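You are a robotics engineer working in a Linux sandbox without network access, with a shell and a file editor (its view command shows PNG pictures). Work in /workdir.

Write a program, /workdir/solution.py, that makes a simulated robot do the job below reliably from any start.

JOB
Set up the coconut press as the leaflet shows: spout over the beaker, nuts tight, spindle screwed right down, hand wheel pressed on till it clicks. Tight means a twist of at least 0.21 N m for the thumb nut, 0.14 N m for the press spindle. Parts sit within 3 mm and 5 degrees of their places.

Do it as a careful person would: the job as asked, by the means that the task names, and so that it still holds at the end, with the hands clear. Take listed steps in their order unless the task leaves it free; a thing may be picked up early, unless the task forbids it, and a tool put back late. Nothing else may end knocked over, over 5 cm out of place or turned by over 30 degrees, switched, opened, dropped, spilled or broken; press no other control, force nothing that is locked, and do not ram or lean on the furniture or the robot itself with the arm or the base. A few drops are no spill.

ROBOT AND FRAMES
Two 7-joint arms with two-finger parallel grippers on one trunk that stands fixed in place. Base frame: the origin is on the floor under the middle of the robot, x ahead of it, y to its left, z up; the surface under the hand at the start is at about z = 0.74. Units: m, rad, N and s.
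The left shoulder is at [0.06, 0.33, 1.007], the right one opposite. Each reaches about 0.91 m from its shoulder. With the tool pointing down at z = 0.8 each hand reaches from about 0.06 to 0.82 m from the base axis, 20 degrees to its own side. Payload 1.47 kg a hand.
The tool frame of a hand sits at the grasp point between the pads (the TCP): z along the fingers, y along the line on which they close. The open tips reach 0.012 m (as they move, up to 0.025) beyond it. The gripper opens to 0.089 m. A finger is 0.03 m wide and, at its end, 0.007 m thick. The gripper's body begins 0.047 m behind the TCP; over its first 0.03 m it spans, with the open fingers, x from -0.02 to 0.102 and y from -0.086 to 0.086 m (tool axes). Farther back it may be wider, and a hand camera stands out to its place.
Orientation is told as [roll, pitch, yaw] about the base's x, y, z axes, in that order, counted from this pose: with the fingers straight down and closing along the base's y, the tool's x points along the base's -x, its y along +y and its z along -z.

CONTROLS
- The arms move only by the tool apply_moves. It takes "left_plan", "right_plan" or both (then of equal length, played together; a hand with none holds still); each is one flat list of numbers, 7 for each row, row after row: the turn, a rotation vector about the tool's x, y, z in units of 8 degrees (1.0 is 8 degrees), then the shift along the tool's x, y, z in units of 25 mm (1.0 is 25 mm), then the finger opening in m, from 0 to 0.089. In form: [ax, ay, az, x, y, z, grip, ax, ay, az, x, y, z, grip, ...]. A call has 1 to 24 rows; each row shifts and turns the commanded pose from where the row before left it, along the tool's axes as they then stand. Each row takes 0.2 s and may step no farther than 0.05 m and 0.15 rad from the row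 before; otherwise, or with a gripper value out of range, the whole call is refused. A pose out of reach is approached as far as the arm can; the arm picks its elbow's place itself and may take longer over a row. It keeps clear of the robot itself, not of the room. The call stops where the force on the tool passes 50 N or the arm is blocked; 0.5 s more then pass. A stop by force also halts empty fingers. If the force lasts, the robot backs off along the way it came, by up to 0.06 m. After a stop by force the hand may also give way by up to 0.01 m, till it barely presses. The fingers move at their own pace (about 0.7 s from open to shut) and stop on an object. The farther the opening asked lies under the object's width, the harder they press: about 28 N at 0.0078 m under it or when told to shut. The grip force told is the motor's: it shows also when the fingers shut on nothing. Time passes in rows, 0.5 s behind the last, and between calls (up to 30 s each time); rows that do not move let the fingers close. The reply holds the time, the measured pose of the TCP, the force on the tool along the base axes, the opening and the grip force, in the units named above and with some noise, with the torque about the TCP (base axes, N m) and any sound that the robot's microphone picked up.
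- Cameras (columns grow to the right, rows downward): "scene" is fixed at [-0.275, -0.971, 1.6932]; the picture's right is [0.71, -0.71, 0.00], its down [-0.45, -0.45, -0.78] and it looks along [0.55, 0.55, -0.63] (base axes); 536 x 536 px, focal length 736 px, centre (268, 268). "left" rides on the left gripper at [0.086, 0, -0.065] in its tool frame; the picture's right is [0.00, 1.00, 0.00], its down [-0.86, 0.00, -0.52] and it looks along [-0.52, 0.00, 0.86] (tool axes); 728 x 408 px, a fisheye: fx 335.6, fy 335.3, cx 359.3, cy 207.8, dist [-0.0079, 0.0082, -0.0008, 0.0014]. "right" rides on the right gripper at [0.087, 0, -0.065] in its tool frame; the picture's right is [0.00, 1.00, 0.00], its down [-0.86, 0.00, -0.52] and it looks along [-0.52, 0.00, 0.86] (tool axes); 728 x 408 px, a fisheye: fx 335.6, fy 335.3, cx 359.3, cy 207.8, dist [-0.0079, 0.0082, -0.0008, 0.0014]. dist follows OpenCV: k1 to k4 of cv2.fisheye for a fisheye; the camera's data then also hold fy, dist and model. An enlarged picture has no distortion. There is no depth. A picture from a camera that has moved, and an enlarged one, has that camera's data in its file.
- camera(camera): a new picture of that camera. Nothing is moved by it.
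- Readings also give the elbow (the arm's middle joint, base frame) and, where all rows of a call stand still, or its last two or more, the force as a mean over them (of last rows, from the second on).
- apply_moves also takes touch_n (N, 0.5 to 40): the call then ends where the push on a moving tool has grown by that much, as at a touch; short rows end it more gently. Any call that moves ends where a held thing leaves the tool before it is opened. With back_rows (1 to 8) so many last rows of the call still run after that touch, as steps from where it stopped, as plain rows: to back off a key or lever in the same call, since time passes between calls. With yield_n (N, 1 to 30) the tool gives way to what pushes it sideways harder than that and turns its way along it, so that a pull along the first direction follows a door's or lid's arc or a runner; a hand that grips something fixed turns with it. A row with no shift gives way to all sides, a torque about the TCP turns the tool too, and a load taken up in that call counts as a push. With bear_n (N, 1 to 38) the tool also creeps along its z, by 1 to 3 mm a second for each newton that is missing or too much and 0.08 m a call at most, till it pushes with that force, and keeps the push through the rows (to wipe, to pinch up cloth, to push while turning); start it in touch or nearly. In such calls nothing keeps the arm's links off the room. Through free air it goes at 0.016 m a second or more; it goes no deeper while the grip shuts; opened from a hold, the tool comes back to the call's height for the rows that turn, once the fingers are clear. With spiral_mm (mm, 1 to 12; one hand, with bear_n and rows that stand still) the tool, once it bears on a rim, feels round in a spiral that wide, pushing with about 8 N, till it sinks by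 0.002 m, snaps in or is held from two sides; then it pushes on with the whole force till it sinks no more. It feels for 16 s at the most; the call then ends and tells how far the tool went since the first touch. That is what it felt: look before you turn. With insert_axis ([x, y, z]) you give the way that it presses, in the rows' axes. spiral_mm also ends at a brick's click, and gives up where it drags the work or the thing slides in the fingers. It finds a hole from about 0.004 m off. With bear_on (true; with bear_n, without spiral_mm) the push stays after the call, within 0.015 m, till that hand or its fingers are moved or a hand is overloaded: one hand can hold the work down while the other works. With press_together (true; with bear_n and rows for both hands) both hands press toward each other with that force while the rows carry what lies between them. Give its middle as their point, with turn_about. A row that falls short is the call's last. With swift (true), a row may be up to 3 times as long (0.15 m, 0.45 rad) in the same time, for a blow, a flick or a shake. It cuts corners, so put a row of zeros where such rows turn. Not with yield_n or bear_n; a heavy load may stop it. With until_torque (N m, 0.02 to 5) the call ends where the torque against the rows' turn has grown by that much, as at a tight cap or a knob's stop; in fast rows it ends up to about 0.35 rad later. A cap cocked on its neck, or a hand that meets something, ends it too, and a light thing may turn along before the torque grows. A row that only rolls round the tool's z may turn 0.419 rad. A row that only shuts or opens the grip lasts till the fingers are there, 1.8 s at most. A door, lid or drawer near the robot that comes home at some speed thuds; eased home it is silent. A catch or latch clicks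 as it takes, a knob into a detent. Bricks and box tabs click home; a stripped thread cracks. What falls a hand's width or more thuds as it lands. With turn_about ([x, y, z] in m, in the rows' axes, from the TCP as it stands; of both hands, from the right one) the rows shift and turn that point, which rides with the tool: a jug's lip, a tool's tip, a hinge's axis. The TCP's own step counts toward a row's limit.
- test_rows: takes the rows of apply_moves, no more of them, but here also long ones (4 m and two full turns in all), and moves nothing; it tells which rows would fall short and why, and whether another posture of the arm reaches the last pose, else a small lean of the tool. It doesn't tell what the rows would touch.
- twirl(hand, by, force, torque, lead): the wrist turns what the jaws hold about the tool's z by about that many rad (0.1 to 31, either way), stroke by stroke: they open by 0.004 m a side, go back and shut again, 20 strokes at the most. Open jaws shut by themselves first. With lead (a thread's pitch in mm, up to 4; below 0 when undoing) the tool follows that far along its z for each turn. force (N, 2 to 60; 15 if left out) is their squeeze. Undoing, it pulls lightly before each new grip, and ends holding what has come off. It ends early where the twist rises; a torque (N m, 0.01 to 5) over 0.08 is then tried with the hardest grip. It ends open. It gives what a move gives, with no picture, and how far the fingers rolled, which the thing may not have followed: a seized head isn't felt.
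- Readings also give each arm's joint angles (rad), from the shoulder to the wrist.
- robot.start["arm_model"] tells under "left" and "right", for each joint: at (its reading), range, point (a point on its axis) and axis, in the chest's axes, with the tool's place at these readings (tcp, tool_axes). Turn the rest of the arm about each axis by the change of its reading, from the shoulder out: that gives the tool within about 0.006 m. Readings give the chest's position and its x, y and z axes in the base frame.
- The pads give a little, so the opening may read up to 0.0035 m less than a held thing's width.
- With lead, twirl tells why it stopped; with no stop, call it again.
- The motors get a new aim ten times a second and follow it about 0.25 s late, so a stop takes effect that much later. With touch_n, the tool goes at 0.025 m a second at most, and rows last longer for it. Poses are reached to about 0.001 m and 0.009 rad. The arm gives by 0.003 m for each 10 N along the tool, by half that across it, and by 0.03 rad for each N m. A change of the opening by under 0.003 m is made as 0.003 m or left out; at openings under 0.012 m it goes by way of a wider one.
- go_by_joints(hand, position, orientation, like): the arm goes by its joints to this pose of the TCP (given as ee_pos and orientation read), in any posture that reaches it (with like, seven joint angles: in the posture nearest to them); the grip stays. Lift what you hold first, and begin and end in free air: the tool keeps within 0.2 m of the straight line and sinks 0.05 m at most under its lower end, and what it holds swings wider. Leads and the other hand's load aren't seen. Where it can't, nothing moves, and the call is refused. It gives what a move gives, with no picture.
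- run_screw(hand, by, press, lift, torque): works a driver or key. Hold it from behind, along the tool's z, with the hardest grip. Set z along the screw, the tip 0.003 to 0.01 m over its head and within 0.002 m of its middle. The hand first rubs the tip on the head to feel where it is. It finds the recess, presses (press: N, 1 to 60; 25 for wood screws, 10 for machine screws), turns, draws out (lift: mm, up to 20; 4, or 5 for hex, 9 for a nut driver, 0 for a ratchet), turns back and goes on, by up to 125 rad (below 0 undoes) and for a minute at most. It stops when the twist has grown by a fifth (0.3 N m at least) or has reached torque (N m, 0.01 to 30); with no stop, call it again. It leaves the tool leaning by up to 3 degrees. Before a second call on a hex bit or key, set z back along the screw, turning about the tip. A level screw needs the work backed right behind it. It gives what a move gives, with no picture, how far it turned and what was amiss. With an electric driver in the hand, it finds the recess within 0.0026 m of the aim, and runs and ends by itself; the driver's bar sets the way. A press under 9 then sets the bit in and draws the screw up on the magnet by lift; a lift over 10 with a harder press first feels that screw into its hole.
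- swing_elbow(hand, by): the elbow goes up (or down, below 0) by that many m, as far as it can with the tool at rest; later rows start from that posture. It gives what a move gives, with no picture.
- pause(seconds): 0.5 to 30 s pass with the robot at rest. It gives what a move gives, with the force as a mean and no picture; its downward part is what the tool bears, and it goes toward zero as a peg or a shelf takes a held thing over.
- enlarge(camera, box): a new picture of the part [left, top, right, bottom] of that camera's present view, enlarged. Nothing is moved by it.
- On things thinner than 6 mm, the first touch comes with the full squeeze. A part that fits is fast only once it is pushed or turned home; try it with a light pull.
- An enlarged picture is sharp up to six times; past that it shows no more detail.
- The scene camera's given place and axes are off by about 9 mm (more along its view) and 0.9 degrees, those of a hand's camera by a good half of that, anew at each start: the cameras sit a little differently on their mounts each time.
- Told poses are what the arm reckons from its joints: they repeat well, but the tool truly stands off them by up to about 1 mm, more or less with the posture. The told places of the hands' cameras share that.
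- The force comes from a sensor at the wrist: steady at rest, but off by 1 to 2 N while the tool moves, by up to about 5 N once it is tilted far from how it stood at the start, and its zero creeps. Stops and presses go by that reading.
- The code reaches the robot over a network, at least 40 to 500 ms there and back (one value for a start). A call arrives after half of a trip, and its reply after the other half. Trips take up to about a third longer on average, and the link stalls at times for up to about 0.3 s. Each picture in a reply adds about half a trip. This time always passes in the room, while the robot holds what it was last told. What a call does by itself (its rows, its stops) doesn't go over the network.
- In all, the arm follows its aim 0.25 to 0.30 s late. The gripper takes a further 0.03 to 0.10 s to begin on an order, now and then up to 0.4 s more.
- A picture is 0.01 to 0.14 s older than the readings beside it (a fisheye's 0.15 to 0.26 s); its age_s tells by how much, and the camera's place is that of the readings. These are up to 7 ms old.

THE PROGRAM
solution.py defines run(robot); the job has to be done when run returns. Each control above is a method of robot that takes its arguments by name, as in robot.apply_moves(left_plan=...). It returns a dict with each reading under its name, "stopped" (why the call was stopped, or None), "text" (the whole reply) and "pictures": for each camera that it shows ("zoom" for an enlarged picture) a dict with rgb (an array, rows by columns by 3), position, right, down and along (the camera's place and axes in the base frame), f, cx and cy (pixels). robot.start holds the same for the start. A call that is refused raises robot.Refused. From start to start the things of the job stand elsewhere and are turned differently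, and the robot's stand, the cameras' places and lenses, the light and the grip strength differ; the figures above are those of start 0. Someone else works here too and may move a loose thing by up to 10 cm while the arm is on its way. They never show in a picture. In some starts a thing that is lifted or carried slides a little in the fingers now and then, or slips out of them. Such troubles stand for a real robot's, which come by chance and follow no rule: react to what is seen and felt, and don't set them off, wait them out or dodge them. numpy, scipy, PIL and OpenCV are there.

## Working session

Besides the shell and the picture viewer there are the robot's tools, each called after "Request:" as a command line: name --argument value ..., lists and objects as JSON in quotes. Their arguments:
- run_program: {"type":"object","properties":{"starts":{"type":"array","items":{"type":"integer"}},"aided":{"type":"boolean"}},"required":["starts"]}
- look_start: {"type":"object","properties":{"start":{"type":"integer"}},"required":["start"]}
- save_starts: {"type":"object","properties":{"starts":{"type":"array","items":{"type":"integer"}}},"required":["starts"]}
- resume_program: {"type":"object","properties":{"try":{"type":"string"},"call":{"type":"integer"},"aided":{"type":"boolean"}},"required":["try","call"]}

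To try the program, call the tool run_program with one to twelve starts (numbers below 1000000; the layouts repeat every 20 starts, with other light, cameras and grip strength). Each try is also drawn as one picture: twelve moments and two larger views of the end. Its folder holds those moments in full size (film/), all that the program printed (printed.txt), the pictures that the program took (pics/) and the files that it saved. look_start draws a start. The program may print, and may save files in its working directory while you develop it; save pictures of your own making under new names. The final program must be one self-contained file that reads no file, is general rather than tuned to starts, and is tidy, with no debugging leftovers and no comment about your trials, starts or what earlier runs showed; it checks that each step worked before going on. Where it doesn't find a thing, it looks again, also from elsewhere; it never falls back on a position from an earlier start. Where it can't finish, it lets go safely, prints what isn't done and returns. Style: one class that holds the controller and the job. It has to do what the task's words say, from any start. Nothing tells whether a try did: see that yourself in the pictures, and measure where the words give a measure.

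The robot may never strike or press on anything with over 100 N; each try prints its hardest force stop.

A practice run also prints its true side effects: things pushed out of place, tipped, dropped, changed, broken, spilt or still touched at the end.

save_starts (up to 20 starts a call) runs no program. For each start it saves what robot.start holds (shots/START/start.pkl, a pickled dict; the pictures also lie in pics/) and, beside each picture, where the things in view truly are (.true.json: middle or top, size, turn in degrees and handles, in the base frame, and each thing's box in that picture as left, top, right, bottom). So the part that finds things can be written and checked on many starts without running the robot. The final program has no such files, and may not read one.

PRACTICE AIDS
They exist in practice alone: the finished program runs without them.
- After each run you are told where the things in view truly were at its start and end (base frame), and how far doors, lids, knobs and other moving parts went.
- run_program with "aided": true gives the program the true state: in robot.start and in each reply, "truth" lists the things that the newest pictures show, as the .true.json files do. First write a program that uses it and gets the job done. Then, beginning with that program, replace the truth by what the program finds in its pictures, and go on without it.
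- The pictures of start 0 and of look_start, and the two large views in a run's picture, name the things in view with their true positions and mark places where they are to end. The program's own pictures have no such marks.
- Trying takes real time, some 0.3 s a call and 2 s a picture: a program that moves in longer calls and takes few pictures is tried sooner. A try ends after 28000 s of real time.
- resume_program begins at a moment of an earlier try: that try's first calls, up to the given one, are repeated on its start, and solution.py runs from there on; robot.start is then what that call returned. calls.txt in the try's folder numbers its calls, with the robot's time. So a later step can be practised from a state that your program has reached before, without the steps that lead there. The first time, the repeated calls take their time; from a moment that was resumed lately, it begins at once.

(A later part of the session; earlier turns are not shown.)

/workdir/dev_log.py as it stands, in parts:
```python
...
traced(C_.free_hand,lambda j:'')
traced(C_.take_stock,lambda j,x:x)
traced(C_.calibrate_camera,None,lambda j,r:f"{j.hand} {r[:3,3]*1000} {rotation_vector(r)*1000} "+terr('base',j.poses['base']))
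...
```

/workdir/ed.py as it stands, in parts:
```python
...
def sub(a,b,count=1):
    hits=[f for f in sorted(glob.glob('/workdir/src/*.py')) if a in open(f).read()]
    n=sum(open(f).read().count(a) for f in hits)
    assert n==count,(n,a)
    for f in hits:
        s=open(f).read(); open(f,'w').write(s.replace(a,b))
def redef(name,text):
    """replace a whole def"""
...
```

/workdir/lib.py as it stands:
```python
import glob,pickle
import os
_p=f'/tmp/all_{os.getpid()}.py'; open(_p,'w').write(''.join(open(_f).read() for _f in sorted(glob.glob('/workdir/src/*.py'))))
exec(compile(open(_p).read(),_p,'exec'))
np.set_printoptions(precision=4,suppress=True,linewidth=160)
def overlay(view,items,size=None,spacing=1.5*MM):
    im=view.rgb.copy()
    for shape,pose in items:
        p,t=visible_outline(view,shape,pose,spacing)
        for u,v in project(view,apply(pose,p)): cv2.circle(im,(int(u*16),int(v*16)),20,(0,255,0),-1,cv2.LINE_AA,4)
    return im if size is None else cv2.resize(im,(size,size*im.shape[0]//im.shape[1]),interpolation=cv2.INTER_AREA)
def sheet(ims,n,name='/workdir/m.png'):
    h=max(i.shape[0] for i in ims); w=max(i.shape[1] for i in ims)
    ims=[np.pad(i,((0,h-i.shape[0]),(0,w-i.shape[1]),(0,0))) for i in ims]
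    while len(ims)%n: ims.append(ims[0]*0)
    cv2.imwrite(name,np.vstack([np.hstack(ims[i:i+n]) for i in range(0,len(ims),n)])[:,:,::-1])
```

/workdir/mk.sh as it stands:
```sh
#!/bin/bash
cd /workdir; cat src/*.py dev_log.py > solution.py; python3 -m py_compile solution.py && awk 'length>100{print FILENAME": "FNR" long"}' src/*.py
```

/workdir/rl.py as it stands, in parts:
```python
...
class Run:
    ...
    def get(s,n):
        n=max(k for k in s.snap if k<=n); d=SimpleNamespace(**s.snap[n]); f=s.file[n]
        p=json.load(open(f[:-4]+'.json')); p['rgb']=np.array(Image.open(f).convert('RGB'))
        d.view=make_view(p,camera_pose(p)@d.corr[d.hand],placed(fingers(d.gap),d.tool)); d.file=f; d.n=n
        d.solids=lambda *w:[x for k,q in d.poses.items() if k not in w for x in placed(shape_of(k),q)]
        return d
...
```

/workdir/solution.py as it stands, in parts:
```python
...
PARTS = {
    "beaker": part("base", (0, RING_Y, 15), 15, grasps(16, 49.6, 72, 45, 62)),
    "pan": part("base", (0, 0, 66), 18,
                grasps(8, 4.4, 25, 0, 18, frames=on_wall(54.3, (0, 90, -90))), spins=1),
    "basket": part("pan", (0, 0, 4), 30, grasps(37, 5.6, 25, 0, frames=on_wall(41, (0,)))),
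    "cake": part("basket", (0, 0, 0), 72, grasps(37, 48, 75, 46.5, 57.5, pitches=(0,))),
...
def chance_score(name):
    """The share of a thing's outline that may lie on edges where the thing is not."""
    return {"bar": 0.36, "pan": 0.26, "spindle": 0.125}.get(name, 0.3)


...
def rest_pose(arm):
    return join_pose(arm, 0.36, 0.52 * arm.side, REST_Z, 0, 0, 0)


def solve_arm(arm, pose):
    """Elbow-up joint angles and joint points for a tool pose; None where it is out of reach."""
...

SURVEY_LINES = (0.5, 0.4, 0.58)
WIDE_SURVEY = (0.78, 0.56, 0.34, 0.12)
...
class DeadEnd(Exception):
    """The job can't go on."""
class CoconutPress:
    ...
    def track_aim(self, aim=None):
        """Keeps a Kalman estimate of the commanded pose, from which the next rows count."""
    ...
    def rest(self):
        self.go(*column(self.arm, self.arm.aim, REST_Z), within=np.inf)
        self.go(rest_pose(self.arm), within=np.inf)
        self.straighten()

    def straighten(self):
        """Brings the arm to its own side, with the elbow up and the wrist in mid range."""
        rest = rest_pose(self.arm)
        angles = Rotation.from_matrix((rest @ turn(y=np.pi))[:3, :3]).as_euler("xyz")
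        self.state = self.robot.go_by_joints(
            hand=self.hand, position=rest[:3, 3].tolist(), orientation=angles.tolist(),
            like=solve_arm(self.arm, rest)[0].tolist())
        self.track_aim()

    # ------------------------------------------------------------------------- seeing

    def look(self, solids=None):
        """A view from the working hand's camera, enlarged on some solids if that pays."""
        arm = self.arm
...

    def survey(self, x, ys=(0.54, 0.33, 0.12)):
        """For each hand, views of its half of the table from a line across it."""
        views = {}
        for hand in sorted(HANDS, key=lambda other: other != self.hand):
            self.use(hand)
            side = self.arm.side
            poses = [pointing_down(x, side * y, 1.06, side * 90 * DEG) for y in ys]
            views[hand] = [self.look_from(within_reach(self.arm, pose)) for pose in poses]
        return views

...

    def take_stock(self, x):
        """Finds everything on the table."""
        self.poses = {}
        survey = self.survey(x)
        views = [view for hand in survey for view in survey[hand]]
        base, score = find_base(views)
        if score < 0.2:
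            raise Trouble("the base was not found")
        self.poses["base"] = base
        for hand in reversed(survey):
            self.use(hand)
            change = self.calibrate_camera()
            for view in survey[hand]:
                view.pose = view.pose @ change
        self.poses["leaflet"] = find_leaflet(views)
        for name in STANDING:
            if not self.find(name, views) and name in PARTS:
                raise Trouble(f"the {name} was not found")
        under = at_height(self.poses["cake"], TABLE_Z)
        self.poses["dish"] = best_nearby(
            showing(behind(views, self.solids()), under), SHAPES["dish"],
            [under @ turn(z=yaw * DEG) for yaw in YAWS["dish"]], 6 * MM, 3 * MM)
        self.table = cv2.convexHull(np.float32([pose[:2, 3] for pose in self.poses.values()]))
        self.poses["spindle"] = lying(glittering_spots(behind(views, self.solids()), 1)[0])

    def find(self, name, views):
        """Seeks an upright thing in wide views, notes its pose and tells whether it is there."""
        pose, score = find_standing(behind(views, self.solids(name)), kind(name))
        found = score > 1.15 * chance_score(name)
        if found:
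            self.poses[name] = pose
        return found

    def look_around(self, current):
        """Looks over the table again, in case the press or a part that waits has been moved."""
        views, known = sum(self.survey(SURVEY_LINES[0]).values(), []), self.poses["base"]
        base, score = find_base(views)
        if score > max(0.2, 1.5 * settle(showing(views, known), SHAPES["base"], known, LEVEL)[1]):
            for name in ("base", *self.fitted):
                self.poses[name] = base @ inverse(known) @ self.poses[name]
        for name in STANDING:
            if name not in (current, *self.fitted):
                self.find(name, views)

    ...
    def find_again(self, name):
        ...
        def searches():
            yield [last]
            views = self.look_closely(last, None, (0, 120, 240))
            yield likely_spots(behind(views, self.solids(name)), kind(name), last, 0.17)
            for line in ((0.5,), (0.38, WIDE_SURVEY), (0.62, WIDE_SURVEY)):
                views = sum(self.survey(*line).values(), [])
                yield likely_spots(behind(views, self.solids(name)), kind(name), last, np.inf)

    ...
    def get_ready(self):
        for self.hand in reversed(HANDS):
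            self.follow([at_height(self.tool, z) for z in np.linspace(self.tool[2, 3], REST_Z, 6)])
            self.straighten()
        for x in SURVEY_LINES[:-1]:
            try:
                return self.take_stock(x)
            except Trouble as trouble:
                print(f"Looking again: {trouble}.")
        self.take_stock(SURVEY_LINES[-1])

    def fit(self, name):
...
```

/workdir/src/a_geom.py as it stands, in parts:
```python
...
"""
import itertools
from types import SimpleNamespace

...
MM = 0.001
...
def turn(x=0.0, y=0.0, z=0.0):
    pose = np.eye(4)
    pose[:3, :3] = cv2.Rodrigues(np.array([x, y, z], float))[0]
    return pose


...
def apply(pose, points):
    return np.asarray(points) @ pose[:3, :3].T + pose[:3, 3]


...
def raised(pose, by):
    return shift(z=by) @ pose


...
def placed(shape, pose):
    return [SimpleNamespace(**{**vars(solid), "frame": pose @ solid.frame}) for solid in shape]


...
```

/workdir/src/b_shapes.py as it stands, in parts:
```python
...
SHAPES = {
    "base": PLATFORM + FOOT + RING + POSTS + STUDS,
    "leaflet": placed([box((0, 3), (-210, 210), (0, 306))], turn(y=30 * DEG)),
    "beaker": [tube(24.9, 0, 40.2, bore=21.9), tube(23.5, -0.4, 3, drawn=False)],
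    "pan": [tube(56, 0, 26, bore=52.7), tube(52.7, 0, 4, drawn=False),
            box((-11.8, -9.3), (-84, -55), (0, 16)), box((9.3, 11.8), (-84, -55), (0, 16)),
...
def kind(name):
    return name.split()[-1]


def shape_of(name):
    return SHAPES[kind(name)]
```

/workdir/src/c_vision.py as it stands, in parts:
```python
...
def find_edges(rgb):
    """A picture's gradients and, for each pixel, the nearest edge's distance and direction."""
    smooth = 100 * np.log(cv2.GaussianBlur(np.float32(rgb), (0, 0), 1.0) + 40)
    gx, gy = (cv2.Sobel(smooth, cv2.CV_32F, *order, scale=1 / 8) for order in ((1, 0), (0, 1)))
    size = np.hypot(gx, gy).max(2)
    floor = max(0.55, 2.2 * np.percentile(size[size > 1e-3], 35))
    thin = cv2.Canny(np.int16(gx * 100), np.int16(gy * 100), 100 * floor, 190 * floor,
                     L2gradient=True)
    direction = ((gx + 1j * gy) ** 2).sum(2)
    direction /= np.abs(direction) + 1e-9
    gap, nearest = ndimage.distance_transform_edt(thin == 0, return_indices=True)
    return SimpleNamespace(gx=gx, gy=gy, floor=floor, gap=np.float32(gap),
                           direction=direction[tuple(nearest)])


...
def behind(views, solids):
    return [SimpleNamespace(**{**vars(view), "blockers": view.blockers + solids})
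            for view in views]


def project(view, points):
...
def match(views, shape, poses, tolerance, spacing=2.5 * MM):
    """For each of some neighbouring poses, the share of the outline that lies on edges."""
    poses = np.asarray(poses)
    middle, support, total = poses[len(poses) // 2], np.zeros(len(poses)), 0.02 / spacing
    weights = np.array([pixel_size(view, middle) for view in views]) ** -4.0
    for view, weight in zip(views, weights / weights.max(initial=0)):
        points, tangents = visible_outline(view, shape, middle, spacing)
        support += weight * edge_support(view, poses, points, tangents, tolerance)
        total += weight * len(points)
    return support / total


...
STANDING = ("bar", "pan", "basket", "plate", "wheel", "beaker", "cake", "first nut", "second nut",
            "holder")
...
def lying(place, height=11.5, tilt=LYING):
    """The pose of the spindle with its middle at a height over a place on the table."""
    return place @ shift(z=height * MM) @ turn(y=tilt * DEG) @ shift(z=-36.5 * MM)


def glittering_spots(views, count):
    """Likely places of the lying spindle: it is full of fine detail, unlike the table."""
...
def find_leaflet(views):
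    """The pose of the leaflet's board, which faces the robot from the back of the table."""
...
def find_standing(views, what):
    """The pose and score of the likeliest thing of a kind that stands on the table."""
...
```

View /workdir/m.png

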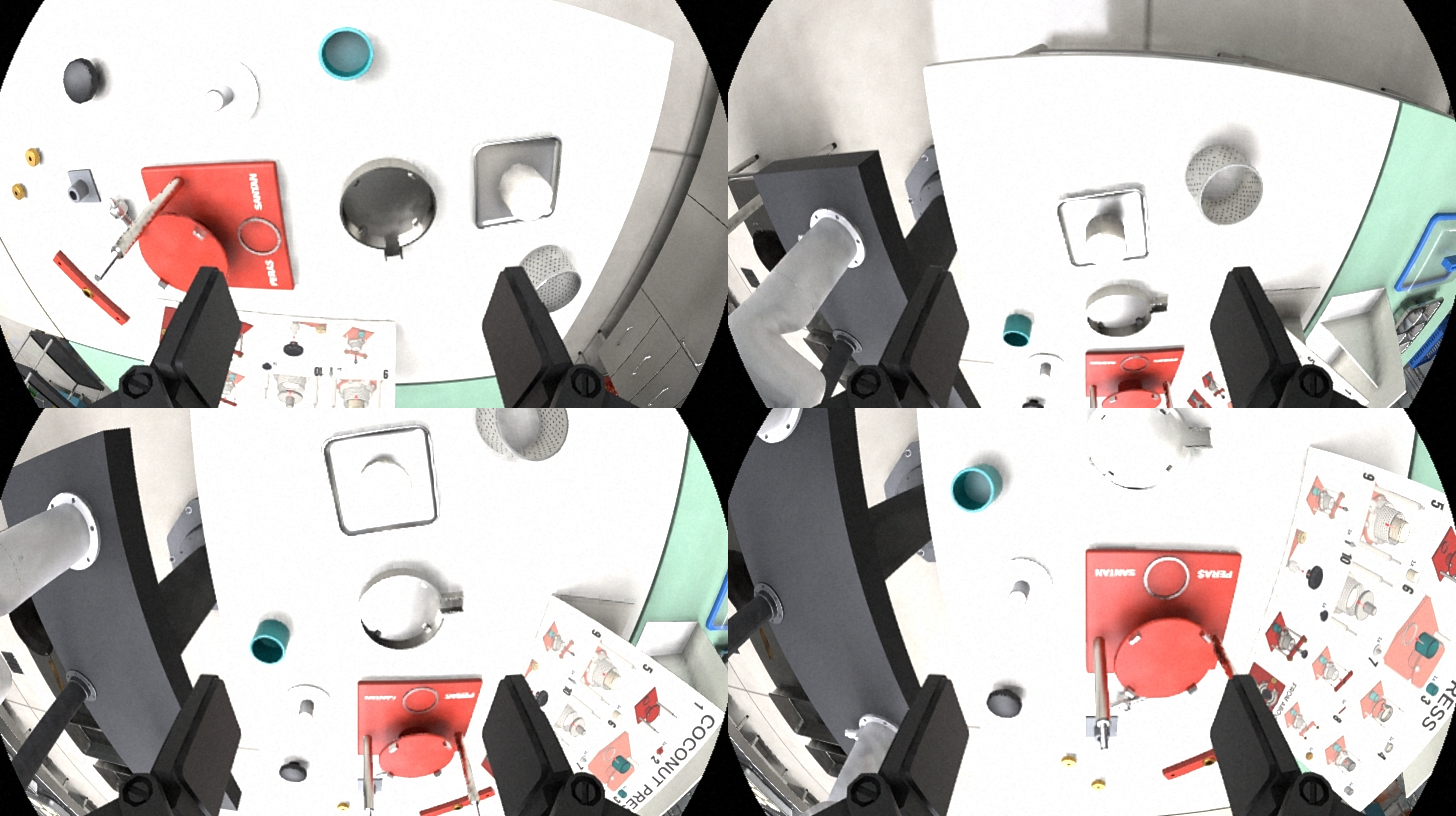

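```bash
cd /workdir && cp -r src src_ctx8 && cat ed.py && python - <<'E'
from ed import *
sub('''    """A picture's gradients and, for each pixel, the nearest edge's distance and direction."""
''','''    """For each pixel: the gradient, the nearest edge's distance and direction, and any glare."""
''')
sub('''                           direction=direction[tuple(nearest)])''','''                           direction=direction[tuple(nearest)],
                           glare=np.float32(cv2.blur(np.float32(rgb), (5, 5)).min(2) > 246))''')
sub('''    """For each of some neighbouring poses, the share of the outline that lies on edges."""
''','''    """For each of some neighbouring poses, the share of the outline that lies on edges.

    Glare washes edges out, so that part of the outline which lies in glare counts for less.
    """
''')
sub('''        total += weight * len(points)
''','''        column, row = np.rint(project(view, apply(middle, points))).astype(int).T
        total += weight * (1 - 0.6 * view.edges.glare[row, column]).sum()
''')
E
cat > t5.py <<'E'
from rl import *
import sys
R=Run(sys.argv[1]); ks=sorted(R.snap); last=R.snap[ks[14]]
for k in ks[:6]: R.snap[k]['corr']=last['corr']
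views=[R.get(k).view for k in ks[:6]]
base=R.snap[ks[13]]['poses']['base']
S=placed(SHAPES['base'],base)+placed(SHAPES['leaflet'],find_leaflet(views)); items=[]
_r=refine; L=[]
def refine(*a):
    r=_r(*a); L.append(round(r[1],2)); return r
for n in STANDING:
    L.clear(); p,s=find_standing(behind(views,S),kind(n)); print(n,p[:2,3],round(s,2),sorted(L)[::-1]); S+=placed(shape_of(n),p); items.append((shape_of(n),p))
p=lying(glittering_spots(behind(views,S),1)[0]); print('spindle',p[:2,3]); items.append((SHAPES['spindle'],p))
sheet([overlay(v,items,728,4*MM) for v in views[1:3]+views[4:6]],2)
E
python t5.py 041_start223
```

```text
import glob
def sub(a,b,count=1):
    hits=[f for f in sorted(glob.glob('/workdir/src/*.py')) if a in open(f).read()]
    n=sum(open(f).read().count(a) for f in hits)
    assert n==count,(n,a)
    for f in hits:
        s=open(f).read(); open(f,'w').write(s.replace(a,b))
def redef(name,text):
    """replace a whole def"""
    import re
    for f in sorted(glob.glob('/workdir/src/*.py')):
        L=open(f).read().split('\n')
        for i,l in enumerate(L):
            m=re.match(r'( *)def '+name+r'\(',l)
            if m:
                j=i+1
                while j<len(L) and (not L[j].strip() or len(L[j])-len(L[j].lstrip())>len(m[1])): j+=1
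                k=j
                while not L[j-1].strip(): j-=1
                if text is None: L[i:k]=[]
                else: L[i:j]=text.strip('\n').split('\n')
                open(f,'w').write('\n'.join(L)); return
    raise KeyError(name)
bar [ 0.7498 -0.3751] 0.62 []
pan [0.5529 0.1943] 0.28 []
basket [0.6716 0.4446] 0.45 []
plate [0.4167 0.0141] 0.46 []
wheel [ 0.3684 -0.1831] 0.66 []
beaker [0.3767 0.1466] 0.51 []
cake [0.5244 0.3577] 0.37 []
first nut [ 0.4631 -0.3631] 0.61 []
second nut [ 0.5246 -0.4584] 0.54 []
holder [ 0.525  -0.2604] 0.64 []
spindle [ 0.6069 -0.1707]
```

```bash
cd /workdir && head -40 src/a_geom.py && python - <<'E'
from ed import *
redef('straighten','''
    def straighten(self):
        """Brings the arm to its own side, elbow up and wrist in mid range, if it finds a way."""
        for lift in (0, 0.02, 0.04, 0.06):
            rest = raised(rest_pose(self.arm), lift)
            angles = Rotation.from_matrix((rest @ turn(y=np.pi))[:3, :3]).as_euler("xyz")
            with contextlib.suppress(self.robot.Refused):
                self.state = self.robot.go_by_joints(
                    hand=self.hand, position=rest[:3, 3].tolist(), orientation=angles.tolist(),
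                    like=solve_arm(self.arm, rest)[0].tolist())
                break
        self.track_aim()
''')
sub('import itertools\n','import contextlib\nimport itertools\n')
sub('''    def take_stock(self, x):
        """Finds everything on the table."""''','''    def take_stock(self, x, demand):
        """Finds everything on the table, from a line across it."""''')
sub('''            if not self.find(name, views) and name in PARTS:''','''            if not self.find(name, views, demand) and name in PARTS:''')
sub('''    def find(self, name, views):''','''    def find(self, name, views, demand=1.15):''')
sub('''score > 1.15 * chance_score(name)
''','''score > demand * chance_score(name)
''')
sub('''SURVEY_LINES = (0.5, 0.4, 0.58)''','''SURVEYS = ((0.5, 1.15), (0.4, 1.0), (0.58, 0.9), (0.46, 0.7))  # A line's x; score asked over chance.''')
sub('''self.survey(SURVEY_LINES[0])''','''self.survey()''')
sub('''    def survey(self, x, ys=''','''    def survey(self, x=0.5, ys=''')
sub('''            for line in ((0.5,), (0.38''','''            for line in ((), (0.38''')
sub('''        for x in SURVEY_LINES[:-1]:
            try:
                return self.take_stock(x)
            except Trouble as trouble:
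                print(f"Looking again: {trouble}.")
        self.take_stock(SURVEY_LINES[-1])
''','''        for x, demand in SURVEYS:
            try:
                return self.take_stock(x, demand)
            except (Trouble, self.robot.Refused) as trouble:
                print(f"Trouble with the survey: {trouble}.")
        raise DeadEnd("not all things were found")
''')
E
awk 'length>100{print FILENAME": "FNR}' src/*.py; ./mk.sh; python -c "import ast;ast.parse(open('solution.py').read())"
```

```text
"""Sets up the coconut press: beaker, pan, basket, cake, plate, bar, nuts, spindle, wheel.

Every part is described by a few tubes and boxes. The same description is used to find the part
in the hand cameras (by its edges), to measure it in the fingers, and to keep the hands off it.
Poses are 4 x 4 matrices in metres; the shapes are written down in millimetres.
"""
import itertools
from types import SimpleNamespace

import cv2
import numpy as np
from scipy import ndimage
from scipy.optimize import least_squares
from scipy.spatial.transform import Rotation

MM = 0.001
DEG = np.pi / 180
TABLE_Z = 0.74


# ---------------------------------------------------------------------------------- poses

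def shift(x=0.0, y=0.0, z=0.0):
    pose = np.eye(4)
    pose[:3, 3] = x, y, z
    return pose


def turn(x=0.0, y=0.0, z=0.0):
    pose = np.eye(4)
    pose[:3, :3] = cv2.Rodrigues(np.array([x, y, z], float))[0]
    return pose


def nudge(step):
    """The pose that a step (three shifts, three turns) stands for."""
    return shift(*step[:3]) @ turn(*step[3:])


def inverse(pose):
src/e_motion.py: 5
src/e_motion.py: 5 long
```

```bash
cd /workdir && python - <<'E'
from ed import *
sub('''SURVEYS = ((0.5, 1.15), (0.4, 1.0), (0.58, 0.9), (0.46, 0.7))  # A line's x; score asked over chance.''','''SURVEYS = ((0.5, 1.15), (0.4, 1.0), (0.58, 0.9), (0.46, 0.7))  # x, least score over that of chance''')
E
./mk.sh
```

```text
(no output)
```

Request:
run_program --starts '[223,1025,1089,1028]'

```text
start 223: the program ran to its end; ended at 12 s after 4 calls; force stops 0; side effects: none; picture: runs/045_start223/film.png
truly, at the start (base frame, m): coconut press base middle [0.598, -0.03, 0.838], turned -180.0 degrees; milk beaker middle [0.378, 0.148, 0.76], turned 92.0 degrees; spout pan middle [0.568, 0.196, 0.753], turned 98.0 degrees; press basket middle [0.672, 0.443, 0.771], turned 109.0 degrees; grated coconut cake middle [0.525, 0.357, 0.768], turned -80.0 degrees; pressing plate middle [0.417, 0.015, 0.759], turned -124.0 degrees; cross bar middle [0.75, -0.375, 0.75], turned -147.0 degrees; thumb nut middle [0.463, -0.363, 0.748], turned 110.0 degrees; thumb nut middle [0.524, -0.458, 0.748], turned -48.0 degrees; press spindle middle [0.572, -0.182, 0.752], turned 16.0 degrees; hand wheel middle [0.368, -0.182, 0.756], turned -41.0 degrees; spindle holder middle [0.525, -0.26, 0.755], turned -90.0 degrees; coconut dish middle [0.525, 0.357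, 0.745], turned -80.0 degrees
truly, at the end (base frame, m): coconut press base middle [0.598, -0.03, 0.838], turned -180.0 degrees; milk beaker middle [0.378, 0.148, 0.76], turned 92.0 degrees; spout pan middle [0.568, 0.196, 0.753], turned 98.0 degrees; press basket middle [0.672, 0.443, 0.771], turned 109.0 degrees; grated coconut cake middle [0.525, 0.357, 0.768], turned -80.0 degrees; pressing plate middle [0.417, 0.015, 0.759], turned -124.0 degrees; cross bar middle [0.75, -0.375, 0.75], turned -147.0 degrees; thumb nut middle [0.463, -0.363, 0.748], turned 110.0 degrees; thumb nut middle [0.524, -0.458, 0.748], turned -48.0 degrees; press spindle middle [0.572, -0.182, 0.752], turned 16.0 degrees; hand wheel middle [0.368, -0.182, 0.756], turned -41.0 degrees; coconut dish middle [0.525, 0.357, 0.745], turned -80.0 degrees; spindle holder middle [0.525, -0.26, 0.755], turned -90.0 degrees
ready
    return self.take_stock(x, demand)
           ~~~~~~~~~~~~~~~^^^^^^^^^^^
  File "solution.py", line 1922, in call
    if before: say(f'#{j.robot.n} t{j.robot.t:.0f}/{time.time()-T0:.0f} >',fn.__name__,before(j,*a,**k))
                                                                                       ~~~~~~^^^^^^^^^^
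TypeError: <lambda>() takes 2 positional arguments but 3 were given

start 1025: the program ran to its end; ended at 11 s after 4 calls; force stops 0; side effects: none; picture: runs/045_start1025/film.png
truly, at the start (base frame, m): coconut press base middle [0.55, 0.128, 0.838], turned 56.0 degrees; milk beaker middle [0.364, 0.026, 0.76], turned -134.0 degrees; spout pan middle [0.649, 0.346, 0.753], turned -88.0 degrees; press basket middle [0.677, 0.534, 0.771], turned 118.0 degrees; grated coconut cake middle [0.41, 0.448, 0.768], turned -63.0 degrees; pressing plate middle [0.392, -0.083, 0.759], turned -169.0 degrees; cross bar middle [0.729, -0.223, 0.75], turned -169.0 degrees; thumb nut middle [0.357, -0.186, 0.748], turned 175.0 degrees; thumb nut middle [0.435, -0.336, 0.748], turned -158.0 degrees; press spindle middle [0.595, -0.095, 0.752], turned 100.0 degrees; hand wheel middle [0.555, -0.309, 0.756], turned 38.0 degrees; spindle holder middle [0.525, -0.11, 0.755], turned -90.0 degrees; coconut dish middle [0.41, 0.448, 0.745], turned -63.0 degrees
truly, at the end (base frame, m): coconut press base middle [0.55, 0.128, 0.838], turned 56.0 degrees; milk beaker middle [0.364, 0.026, 0.76], turned -134.0 degrees; spout pan middle [0.649, 0.346, 0.753], turned -88.0 degrees; press basket middle [0.677, 0.534, 0.771], turned 118.0 degrees; grated coconut cake middle [0.41, 0.448, 0.768], turned -63.0 degrees; pressing plate middle [0.392, -0.083, 0.759], turned -169.0 degrees; cross bar middle [0.729, -0.223, 0.75], turned -169.0 degrees; thumb nut middle [0.357, -0.186, 0.748], turned 175.0 degrees; thumb nut middle [0.435, -0.336, 0.748], turned -158.0 degrees; press spindle middle [0.595, -0.095, 0.752], turned 100.0 degrees; hand wheel middle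 [0.555, -0.309, 0.756], turned 38.0 degrees; coconut dish middle [0.41, 0.448, 0.745], turned -63.0 degrees
ready
    return self.take_stock(x, demand)
           ~~~~~~~~~~~~~~~^^^^^^^^^^^
  File "solution.py", line 1922, in call
    if before: say(f'#{j.robot.n} t{j.robot.t:.0f}/{time.time()-T0:.0f} >',fn.__name__,before(j,*a,**k))
                                                                                       ~~~~~~^^^^^^^^^^
TypeError: <lambda>() takes 2 positional arguments but 3 were given

start 1089: the program ran to its end; ended at 11 s after 4 calls; force stops 0; side effects: none; picture: runs/045_start1089/film.png
truly, at the start (base frame, m): coconut press base middle [0.406, 0.087, 0.838], turned 87.0 degrees; milk beaker middle [0.366, 0.258, 0.76], turned -14.0 degrees; spout pan middle [0.584, 0.323, 0.753], turned -98.0 degrees; press basket middle [0.757, 0.391, 0.771], turned 138.0 degrees; grated coconut cake middle [0.435, 0.491, 0.768], turned -63.0 degrees; pressing plate middle [0.597, 0.084, 0.759], turned 141.0 degrees; cross bar middle [0.582, -0.282, 0.75], turned -81.0 degrees; thumb nut middle [0.465, -0.176, 0.748], turned -109.0 degrees; thumb nut middle [0.369, -0.253, 0.748], turned 151.0 degrees; press spindle middle [0.386, -0.095, 0.752], turned 107.0 degrees; hand wheel middle [0.474, -0.312, 0.756], turned -149.0 degrees; spindle holder middle [0.525, -0.11, 0.755], turned -90.0 degrees; coconut dish middle [0.435, 0.491, 0.745], turned -63.0 degrees
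truly, at the end (base frame, m): coconut press base middle [0.406, 0.087, 0.838], turned 87.0 degrees; milk beaker middle [0.366, 0.258, 0.76], turned -14.0 degrees; spout pan middle [0.584, 0.323, 0.753], turned -98.0 degrees; press basket middle [0.757, 0.391, 0.771], turned 138.0 degrees; grated coconut cake middle [0.435, 0.491, 0.768], turned -63.0 degrees; pressing plate middle [0.597, 0.084, 0.759], turned 141.0 degrees; cross bar middle [0.582, -0.282, 0.75], turned -81.0 degrees; thumb nut middle [0.465, -0.176, 0.748], turned -109.0 degrees; thumb nut middle [0.369, -0.253, 0.748], turned 151.0 degrees; press spindle middle [0.386, -0.095, 0.752], turned 107.0 degrees; hand wheel middle [0.474, -0.312, 0.756], turned -149.0 degrees; coconut dish middle [0.435, 0.491, 0.745], turned -63.0 degrees
ready
    return self.take_stock(x, demand)
           ~~~~~~~~~~~~~~~^^^^^^^^^^^
  File "solution.py", line 1922, in call
    if before: say(f'#{j.robot.n} t{j.robot.t:.0f}/{time.time()-T0:.0f} >',fn.__name__,before(j,*a,**k))
                                                                                       ~~~~~~^^^^^^^^^^
TypeError: <lambda>() takes 2 positional arguments but 3 were given

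start 1028: the program ran to its end; ended at 11 s after 4 calls; force stops 0; side effects: none; picture: runs/045_start1028/film.png
truly, at the start (base frame, m): coconut press base middle [0.481, -0.046, 0.838], turned -88.0 degrees; milk beaker middle [0.348, 0.127, 0.76], turned 135.0 degrees; spout pan middle [0.558, 0.181, 0.753], turned -89.0 degrees; press basket middle [0.546, 0.384, 0.771], turned -147.0 degrees; grated coconut cake middle [0.355, 0.322, 0.768], turned -97.0 degrees; pressing plate middle [0.324, -0.251, 0.759], turned -117.0 degrees; cross bar middle [0.564, -0.285, 0.75], turned -97.0 degrees; thumb nut middle [0.341, -0.431, 0.748], turned 44.0 degrees; thumb nut middle [0.292, -0.509, 0.748], turned -68.0 degrees; press spindle middle [0.419, -0.32, 0.752], turned -113.0 degrees; hand wheel middle [0.452, -0.461, 0.756], turned 175.0 degrees; spindle holder middle [0.475, -0.26, 0.755], turned -90.0 degrees; coconut dish middle [0.355, 0.322, 0.745], turned -97.0 degrees
truly, at the end (base frame, m): coconut press base middle [0.481, -0.046, 0.838], turned -88.0 degrees; milk beaker middle [0.348, 0.127, 0.76], turned 135.0 degrees; spout pan middle [0.558, 0.181, 0.753], turned -89.0 degrees; press basket middle [0.546, 0.384, 0.771], turned -147.0 degrees; grated coconut cake middle [0.355, 0.322, 0.768], turned -97.0 degrees; pressing plate middle [0.324, -0.251, 0.759], turned -117.0 degrees; cross bar middle [0.564, -0.285, 0.75], turned -97.0 degrees; thumb nut middle [0.341, -0.431, 0.748], turned 44.0 degrees; thumb nut middle [0.292, -0.509, 0.748], turned -68.0 degrees; press spindle middle [0.419, -0.32, 0.752], turned -113.0 degrees; hand wheel middle [0.452, -0.461, 0.756], turned 175.0 degrees; coconut dish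 middle [0.355, 0.322, 0.745], turned -97.0 degrees; spindle holder middle [0.475, -0.26, 0.755], turned -90.0 degrees
ready
    return self.take_stock(x, demand)
           ~~~~~~~~~~~~~~~^^^^^^^^^^^
  File "solution.py", line 1922, in call
    if before: say(f'#{j.robot.n} t{j.robot.t:.0f}/{time.time()-T0:.0f} >',fn.__name__,before(j,*a,**k))
                                                                                       ~~~~~~^^^^^^^^^^
TypeError: <lambda>() takes 2 positional arguments but 3 were given
```

```bash
cd /workdir && sed -i 's/traced(C_.take_stock,lambda j,x:x)/traced(C_.take_stock,lambda j,*a:a)/' dev_log.py && ./mk.sh
```

```text
(no output)
```

Request:
run_program --starts '[223,1025,1089,1028]'

```text
start 223: the program ran to its end; ended at 1251 s after 596 calls; force stops 0; side effects: none; picture: runs/046_start223/film.png
truly, at the start (base frame, m): coconut press base middle [0.598, -0.03, 0.838], turned -180.0 degrees; milk beaker middle [0.378, 0.148, 0.76], turned 92.0 degrees; spout pan middle [0.568, 0.196, 0.753], turned 98.0 degrees; press basket middle [0.672, 0.443, 0.771], turned 109.0 degrees; grated coconut cake middle [0.525, 0.357, 0.768], turned -80.0 degrees; pressing plate middle [0.417, 0.015, 0.759], turned -124.0 degrees; cross bar middle [0.75, -0.375, 0.75], turned -147.0 degrees; thumb nut middle [0.463, -0.363, 0.748], turned 110.0 degrees; thumb nut middle [0.524, -0.458, 0.748], turned -48.0 degrees; press spindle middle [0.572, -0.182, 0.752], turned 16.0 degrees; hand wheel middle [0.368, -0.182, 0.756], turned -41.0 degrees; spindle holder middle [0.525, -0.26, 0.755], turned -90.0 degrees; coconut dish middle [0.525, 0.357, 0.745], turned -80.0 degrees
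truly, at the end (base frame, m): coconut press base middle [0.598, -0.03, 0.838], turned -180.0 degrees; milk beaker middle [0.598, 0.032, 0.775], turned 121.0 degrees; spout pan middle [0.598, -0.048, 0.819], turned -180.0 degrees; press basket middle [0.598, -0.062, 0.841], turned 110.0 degrees; grated coconut cake middle [0.597, -0.061, 0.834], turned -106.0 degrees; pressing plate middle [0.598, -0.061, 0.877], turned -122.0 degrees; cross bar middle [0.598, -0.062, 0.912], turned -180.0 degrees; thumb nut middle [0.68, -0.061, 0.926], turned -22.0 degrees; thumb nut middle [0.516, -0.062, 0.926], turned -15.0 degrees; press spindle middle [0.598, -0.062, 0.933], turned 82.0 degrees; hand wheel middle [0.598, -0.062, 0.973], turned -41.0 degrees; coconut dish middle [0.525, 0.357, 0.745], turned -80.0 degrees; spindle holder middle [0.525, -0.26, 0.755], turned -90.0 degrees
Trouble with the survey: the cake was not found.
The press is set up.

start 1025: the program ran to its end; ended at 1127 s after 586 calls; force stops 0; side effects: none; picture: runs/046_start1025/film.png
truly, at the start (base frame, m): coconut press base middle [0.55, 0.128, 0.838], turned 56.0 degrees; milk beaker middle [0.364, 0.026, 0.76], turned -134.0 degrees; spout pan middle [0.649, 0.346, 0.753], turned -88.0 degrees; press basket middle [0.677, 0.534, 0.771], turned 118.0 degrees; grated coconut cake middle [0.41, 0.448, 0.768], turned -63.0 degrees; pressing plate middle [0.392, -0.083, 0.759], turned -169.0 degrees; cross bar middle [0.729, -0.223, 0.75], turned -169.0 degrees; thumb nut middle [0.357, -0.186, 0.748], turned 175.0 degrees; thumb nut middle [0.435, -0.336, 0.748], turned -158.0 degrees; press spindle middle [0.595, -0.095, 0.752], turned 100.0 degrees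; hand wheel middle [0.555, -0.309, 0.756], turned 38.0 degrees; spindle holder middle [0.525, -0.11, 0.755], turned -90.0 degrees; coconut dish middle [0.41, 0.448, 0.745], turned -63.0 degrees
truly, at the end (base frame, m): coconut press base middle [0.55, 0.128, 0.838], turned 56.0 degrees; milk beaker middle [0.603, 0.093, 0.775], turned -123.0 degrees; spout pan middle [0.536, 0.137, 0.819], turned 56.0 degrees; press basket middle [0.525, 0.146, 0.841], turned -171.0 degrees; pressing plate middle [0.525, 0.146, 0.877], turned -113.0 degrees; cross bar middle [0.525, 0.145, 0.912], turned -124.0 degrees; thumb nut middle [0.479, 0.077, 0.926], turned -172.0 degrees; thumb nut middle [0.57, 0.214, 0.926], turned 49.0 degrees; press spindle middle [0.525, 0.145, 0.933], turned -61.0 degrees; hand wheel middle [0.525, 0.145, 0.973], turned -57.0 degrees; coconut dish middle [0.41, 0.449, 0.745], turned -63.0 degrees
The press is set up.

start 1089: the program ran to its end; ended at 1104 s after 591 calls; force stops 0; side effects: none; picture: runs/046_start1089/film.png
truly, at the start (base frame, m): coconut press base middle [0.406, 0.087, 0.838], turned 87.0 degrees; milk beaker middle [0.366, 0.258, 0.76], turned -14.0 degrees; spout pan middle [0.584, 0.323, 0.753], turned -98.0 degrees; press basket middle [0.757, 0.391, 0.771], turned 138.0 degrees; grated coconut cake middle [0.435, 0.491, 0.768], turned -63.0 degrees; pressing plate middle [0.597, 0.084, 0.759], turned 141.0 degrees; cross bar middle [0.582, -0.282, 0.75], turned -81.0 degrees; thumb nut middle [0.465, -0.176, 0.748], turned -109.0 degrees; thumb nut middle [0.369, -0.253, 0.748], turned 151.0 degrees; press spindle middle [0.386, -0.095, 0.752], turned 107.0 degrees; hand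 wheel middle [0.474, -0.312, 0.756], turned -149.0 degrees; spindle holder middle [0.525, -0.11, 0.755], turned -90.0 degrees; coconut dish middle [0.435, 0.491, 0.745], turned -63.0 degrees
truly, at the end (base frame, m): coconut press base middle [0.406, 0.087, 0.838], turned 87.0 degrees; milk beaker middle [0.468, 0.084, 0.775], turned -62.0 degrees; spout pan middle [0.389, 0.087, 0.819], turned 87.0 degrees; press basket middle [0.375, 0.088, 0.841], turned 75.0 degrees; pressing plate middle [0.375, 0.089, 0.877], turned 122.0 degrees; cross bar middle [0.374, 0.089, 0.912], turned 87.0 degrees; thumb nut middle [0.379, 0.171, 0.926], turned -104.0 degrees; thumb nut middle [0.37, 0.007, 0.926], turned 166.0 degrees; press spindle middle [0.374, 0.089, 0.933], turned -46.0 degrees; hand wheel middle [0.374, 0.089, 0.973], turned -92.0 degrees; coconut dish middle [0.435, 0.491, 0.745], turned -63.0 degrees
The press is set up.

start 1028: the program ran to its end; ended at 986 s after 530 calls; force stops 0; side effects: none; picture: runs/046_start1028/film.png
truly, at the start (base frame, m): coconut press base middle [0.481, -0.046, 0.838], turned -88.0 degrees; milk beaker middle [0.348, 0.127, 0.76], turned 135.0 degrees; spout pan middle [0.558, 0.181, 0.753], turned -89.0 degrees; press basket middle [0.546, 0.384, 0.771], turned -147.0 degrees; grated coconut cake middle [0.355, 0.322, 0.768], turned -97.0 degrees; pressing plate middle [0.324, -0.251, 0.759], turned -117.0 degrees; cross bar middle [0.564, -0.285, 0.75], turned -97.0 degrees; thumb nut middle [0.341, -0.431, 0.748], turned 44.0 degrees; thumb nut middle [0.292, -0.509, 0.748], turned -68.0 degrees; press spindle middle [0.419, -0.32, 0.752], turned -113.0 degrees; hand wheel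 middle [0.452, -0.461, 0.756], turned 175.0 degrees; spindle holder middle [0.475, -0.26, 0.755], turned -90.0 degrees; coconut dish middle [0.355, 0.322, 0.745], turned -97.0 degrees
truly, at the end (base frame, m): coconut press base middle [0.481, -0.046, 0.838], turned -88.0 degrees; milk beaker middle [0.418, -0.048, 0.775], turned 78.0 degrees; spout pan middle [0.498, -0.046, 0.819], turned -88.0 degrees; press basket middle [0.513, -0.046, 0.841], turned -160.0 degrees; grated coconut cake middle [0.514, -0.045, 0.834], turned -142.0 degrees; pressing plate middle [0.513, -0.046, 0.877], turned -85.0 degrees; cross bar middle [0.512, -0.045, 0.912], turned -88.0 degrees; thumb nut middle [0.51, 0.037, 0.926], turned 19.0 degrees; thumb nut middle [0.515, -0.127, 0.926], turned -20.0 degrees; press spindle middle [0.512, -0.045, 0.933], turned 142.0 degrees; hand wheel middle [0.512, -0.045, 0.973], turned -137.0 degrees; coconut dish middle [0.355, 0.322, 0.745], turned -97.0 degrees; spindle holder middle [0.475, -0.26, 0.755], turned -90.0 degrees
The press is set up.
```

```bash
cd /workdir && grep -v '^  #' runs/046_start223/log.txt | grep -v 'sink\|tighten' | cut -c1-150
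```

```text
#4 t12/5 > take_stock (0.5, 1.15)
calib score 0.653
#47 < calibrate_camera right [-3.3 -4.8 -5.6] [-1.6  8.4  6.6] at [597.4 -62.2   0. ] lean 0.0 (2.7s)
calib score 0.636
#67 < calibrate_camera left [0.1 2.8 2.9] [-5.5 -0.9 -4.5] at [597.2 -61.8   0. ] lean 0.0 (2.7s)
weak pan 0.32
weak cake 0.32
#67 !! take_stock the cake was not found
#67 t123/95 > take_stock (0.4, 1.0)
calib score 0.653
#112 < calibrate_camera right [-0.3  0.3  0.2] [ 0.4  0.8 -1.1] at [597.6 -62.3   0. ] lean 0.0 (2.7s)
calib score 0.648
#132 < calibrate_camera left [-0.   0.2 -0. ] [ 0.7  0.2 -0.6] at [597.3 -61.9   0. ] lean 0.0 (2.5s)
weak pan 0.4
weak cake 0.42
#132 t260/187 > place beaker
#132 < plan beaker right grasp 0 cost 1.30 take 60 give -90  (3.1s)
#142 < measure beaker 0.89 at [377.9 147.4   0. ] lean 0.0 (0.1s)
#145 < measure beaker 0.90 at [377.7 147.6   0. ] lean 0.0 (0.1s)
#152 < measure_hold beaker 0.83 slid [ 0.  -0.1  0.2] [ 0.1  0.1 -0. ] at [596.9  32.2  42.9] lean 0.1 (0.1s)
#152 < measure base 0.66 at [597.4 -63.3   0. ] lean 0.0 (0.3s)
#155 < measure_hold beaker 0.85 slid [0.  0.1 0.4] [ 0.1  0.1 -0. ] at [597.7  31.   30.5] lean 0.1 (0.1s)
#155 < measure base 0.62 at [597.6 -63.3   0. ] lean 0.0 (0.4s)
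#161 < is_seated beaker True off [0.1 0.4 0. ] ['0.89 z15.0 l0.0', '0.90 z15.6 l1.2'] at [597.7  31.1  15. ] lean 0.0 (0.2s)
#161 t336/236 > place pan
#161 < plan pan right grasp 1 cost 1.36 take 0 give 0  (0.7s)
#167 < measure pan 0.65 at [553.4 193.2   0. ] lean 0.0 (0.5s)
#170 < measure pan 0.56 at [553.4 193.    0. ] lean 0.0 (0.4s)
#177 < measure_hold pan 0.57 slid [-0.4  1.1  1.7] [-0.2 -0.   0.2] at [597.8 -63.6  95.3] lean 0.1 (0.4s)
#177 < measure base 0.63 at [597.8 -62.5   0. ] lean 0.0 (0.3s)
#180 < measure_hold pan 0.58 slid [-0.1  0.7  1.7] [-0.3 -0.1  0.2] at [597.9 -61.9  83.8] lean 0.3 (0.4s)
#180 < measure base 0.66 at [598. -62.   0.] lean 0.0 (0.3s)
#186 < is_seated pan True off [-0.  -0.7  0. ] ['0.62 z66.0 l0.0', '0.61 z65.8 l0.2'] at [597.9 -62.7  66. ] lean 0.0 (0.6s)
#186 t383/274 > place basket
#186 < plan basket left grasp 0 cost 0.73 take 30 give -150  (3.2s)
#194 < measure basket 0.78 at [671.9 442.9   0. ] lean 0.0 (0.1s)
#197 < measure basket 0.67 at [672.1 442.9   0. ] lean 0.0 (0.1s)
#205 < measure_hold basket 0.74 slid [ 0.5 -1.   1.7] [ 0. -0. -1.] at [597.9 -60.9 111.3] lean 0.1 (0.2s)
#205 < measure pan 0.49 at [597.7 -62.6  66. ] lean 0.0 (0.2s)
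#208 < measure_hold basket 0.78 slid [ 0.4 -1.   1.8] [ 0.2 -0.1 -0.9] at [597.7 -62.8 100.7] lean 0.2 (0.2s)
#208 < measure pan 0.48 at [597.7 -62.6  66. ] lean 0.0 (0.2s)
#214 < is_seated basket True off [0.1 0.6 0. ] ['0.75 z70.0 l0.0', '0.78 z68.7 l0.0'] at [597.9 -61.7  70. ] lean 0.0 (0.3s)
#214 t440/320 > place cake
#214 < plan cake left grasp 0 cost 1.16 take 0 give 150  (0.8s)
#219 < measure cake 0.71 at [525.4 356.7   4. ] lean 0.0 (0.1s)
#222 < measure cake 0.57 at [525.9 356.6   4. ] lean 0.0 (0.1s)
#229 < measure_hold cake 0.55 slid [ 0.4  0.  -0.2] [-0.1  0.  -0. ] at [598.  -62.  154.4] lean 0.0 (0.2s)
#229 < measure basket 0.69 at [597.8 -61.9  70. ] lean 0.0 (0.1s)
#232 < measure_hold cake 0.62 slid [0.4 0.4 0.4] [-0.2 -0.   0. ] at [597.1 -62.5 141.5] lean 0.0 (0.2s)
#232 < measure basket 0.68 at [597.8 -62.3  70. ] lean 0.0 (0.1s)
#239 < is_seated cake True off [-0.8  0.9  0. ] ['0.78 z70.0 l0.0', '0.77 z70.1 l0.8'] at [597.  -61.5  70. ] lean 0.0 (0.3s)
#239 t487/360 > place plate
#239 < plan plate right grasp 0 cost 0.76 take 45 give -135  (2.3s)
#247 < measure plate 0.89 at [416.3  14.5   0. ] lean 0.0 (0.1s)
#250 < measure plate 0.82 at [416.4  14.5   0. ] lean 0.0 (0.1s)
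#257 < measure_hold plate 0.73 slid [-0.3  0.   0.8] [-0.1 -0.1 -0. ] at [598.3 -62.5 154.2] lean 0.1 (0.2s)
#257 < measure basket 0.78 at [597.7 -61.7  70. ] lean 0.0 (0.1s)
#260 < measure_hold plate 0.76 slid [-0.3 -0.2  0.6] [-0.1 -0.1  0. ] at [597.8 -61.7 142.2] lean 0.0 (0.2s)
#260 < measure basket 0.76 at [597.8 -61.6  70. ] lean 0.0 (0.1s)
#266 < is_seated plate True off [ 0.3 -0.   0. ] ['0.91 z118.0 l0.0', '0.91 z117.7 l0.2'] at [598.  -61.8 118. ] lean 0.0 (0.2s)
#266 t541/402 > place bar
#266 < plan bar right grasp 0 cost 0.96 take 0 give 180  (0.2s)
#271 < measure bar 0.88 at [ 750.2 -375.     0. ] lean 0.0 (0.1s)
#274 < measure bar 0.91 at [ 750.2 -375.1    0. ] lean 0.0 (0.1s)
#281 < measure_hold bar 0.86 slid [-0.  -0.5  1.6] [ 0.  -0.1  0.1] at [598.  -61.4 217.7] lean 0.3 (0.3s)
#281 < measure base 0.72 at [597.5 -61.9   0. ] lean 0.0 (0.3s)
#284 < measure_hold bar 0.86 slid [ 0.1 -0.1  1.7] [ 0.  -0.2  0.1] at [597.6 -62.1 206.3] lean 0.1 (0.3s)
#284 < measure base 0.69 at [597.7 -62.    0. ] lean 0.0 (0.3s)
#290 < is_seated bar True off [ 0.2 -0.   0. ] ['0.84 z162.0 l0.0', '0.84 z161.9 l0.4'] at [597.9 -62.  162. ] lean 0.0 (0.3s)
#290 t586/443 > place first nut
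#290 < plan first nut right grasp 0 cost 0.76 take -15 give -150  (1.6s)
#295 < measure first nut 0.71 at [ 523.7 -458.3    0. ] lean 0.0 (0.0s)
#298 < measure first nut 0.68 at [ 524.1 -458.2    0. ] lean 0.0 (0.1s)
#305 < measure_hold first nut 0.70 slid [-0.4 -0.   0.3] [ 0. -0.  0.] at [516.2 -61.9 217.9] lean 0.1 (0.1s)
#305 < measure base 0.67 at [597.5 -61.8   0. ] lean 0.0 (0.4s)
#308 < measure_hold first nut 0.67 slid [-0.4  0.   0.3] [ 0. -0.  0.] at [514.9 -62.1 205.3] lean 0.1 (0.1s)
#308 < measure base 0.68 at [597.4 -61.8   0. ] lean 0.0 (0.3s)
#314 < is_seated first nut True off [0.1 0.3 0. ] ['0.74 z185.3 l0.0', '0.77 z185.7 l0.3'] at [515.5 -61.8 185.3] lean 0.0 (0.2s)
#314 t632/482 > screw first nut
#314 < plan_strokes first nut right pitch 0 angle 4.7 (2.3s)
#319 < measure first nut 0.62 at [515.7 -61.9 185.3] lean 0.0 (0.1s)
#322 < measure first nut 0.71 at [515.8 -62.1 185.3] lean 0.0 (0.1s)
#377 < is_seated first nut True off [ 0.1 -0.1 -7.3] ['0.72 z178.0 l0.0', '0.72 z180.0 l1.3'] at [515.5 -62.2 178. ] lean 0.0 (0.2s)
#377 t766/627 > place second nut
#377 < plan second nut right grasp 2 cost 1.31 take 0 give 60  (2.2s)
#383 < measure second nut 0.74 at [ 462.9 -363.     0. ] lean 0.0 (0.0s)
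#386 < measure second nut 0.64 at [ 463.3 -363.     0. ] lean 0.0 (0.1s)
#393 < measure_hold second nut 0.56 slid [-0.  -0.4 -0. ] [ 0.   0.  -0.1] at [680.2 -62.7 217.4] lean 0.2 (0.1s)
#393 < measure base 0.60 at [597.4 -62.5   0. ] lean 0.0 (0.3s)
#396 < measure_hold second nut 0.57 slid [-0.  -0.2 -0. ] [ 0.1  0.  -0.1] at [679.8 -63.4 205.4] lean 0.3 (0.1s)
#396 < measure base 0.59 at [597.5 -62.5   0. ] lean 0.0 (0.3s)
#402 < is_seated second nut True off [0.  0.9 0. ] ['0.66 z185.3 l0.0', '0.69 z185.2 l1.0'] at [679.5 -61.7 185.3] lean 0.0 (0.2s)
#402 t818/670 > screw second nut
#402 < plan_strokes second nut right pitch 0 angle 4.7 (2.7s)
#408 < measure second nut 0.66 at [679.7 -61.9 185.3] lean 0.0 (0.1s)
#411 < measure second nut 0.74 at [679.6 -61.6 185.3] lean 0.0 (0.1s)
#466 < is_seated second nut True off [-0.   0.8 -7.3] ['0.65 z178.0 l0.0', '0.54 z180.8 l5.1'] at [679.5 -61.8 178. ] lean 0.0 (0.2s)
#466 t955/823 > place spindle
#466 t955/823 > find_again spindle
#476 < inspect 0.28 at [ 577.6 -181.3] tilt 81 at [ 605.7 -172.9    5.8] lean 81.0 (4.0s)
#476 < plan spindle left grasp 0 cost 1.22 take 0 give 75  (0.7s)
#485 < measure spindle 0.44 at [ 605.8 -172.4    5.8] lean 81.0 (0.3s)
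#488 < measure spindle 0.43 at [ 605.7 -172.1    5.8] lean 81.0 (0.4s)
#495 < measure_hold spindle 0.37 slid [-0.1 -0.2  0.2] [-0.  0.  0.] at [598.2 -62.3 205.8] lean 0.2 (0.3s)
#495 < measure bar 0.85 at [596.3 -64.1 160.8] lean 0.0 (0.2s)
#498 < measure_hold spindle 0.39 slid [-0.1 -0.1 -0. ] [-0.   0.   0.1] at [597.2 -62.6 193.1] lean 0.2 (0.3s)
#498 < measure bar 0.84 at [596.5 -64.1 161.1] lean 0.0 (0.3s)
#504 < is_seated spindle True off [-1.  -0.6  0. ] ['0.56 z176.5 l0.0', '0.56 z176.8 l0.4'] at [597.  -62.6 176.5] lean 0.0 (0.5s)
#504 t1036/892 > screw spindle
#504 < plan_strokes spindle right pitch 0 angle 4.7 (2.1s)
#513 < measure spindle 0.63 at [597.5 -62.2 176.5] lean 0.0 (0.3s)
#516 < measure spindle 0.52 at [597.5 -61.8 176.5] lean 0.0 (0.4s)
#560 < is_seated spindle True off [ -0.2  -0.2 -20.2] ['0.57 z156.3 l0.0', '0.61 z154.5 l0.6'] at [597.7 -62.2 156.3] lean 0.0 (0.4s)
#560 t1173/1033 > place wheel
#560 < plan wheel right grasp 0 cost 1.20 take 30 give -150  (2.4s)
#565 < measure wheel 0.70 at [ 367.8 -181.8    0. ] lean 0.0 (0.1s)
#568 < measure wheel 0.61 at [ 368.  -181.7    0. ] lean 0.0 (0.1s)
#575 < measure_hold wheel 0.49 slid [-0.1 -0.1  1.2] [ 0.  0. -0.] at [598.  -61.9 251.2] lean 0.0 (0.1s)
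#575 < measure bar 0.77 at [597.8 -62.1 162. ] lean 0.0 (0.2s)
#578 < measure_hold wheel 0.49 slid [-0.1 -0.3  1.1] [-0. -0. -0.] at [598.1 -61.4 239.1] lean 0.0 (0.1s)
#578 < measure bar 0.79 at [597.5 -62.2 162. ] lean 0.0 (0.2s)
#584 < is_seated wheel True off [-0.4 -0.4  0. ] ['0.66 z216.5 l0.0', '0.65 z217.8 l0.2'] at [597.2 -62.6 216.5] lean 0.0 (0.3s)
#584 t1220/1074 > press_home 
#592 t1240/1096 > free_hand 
```

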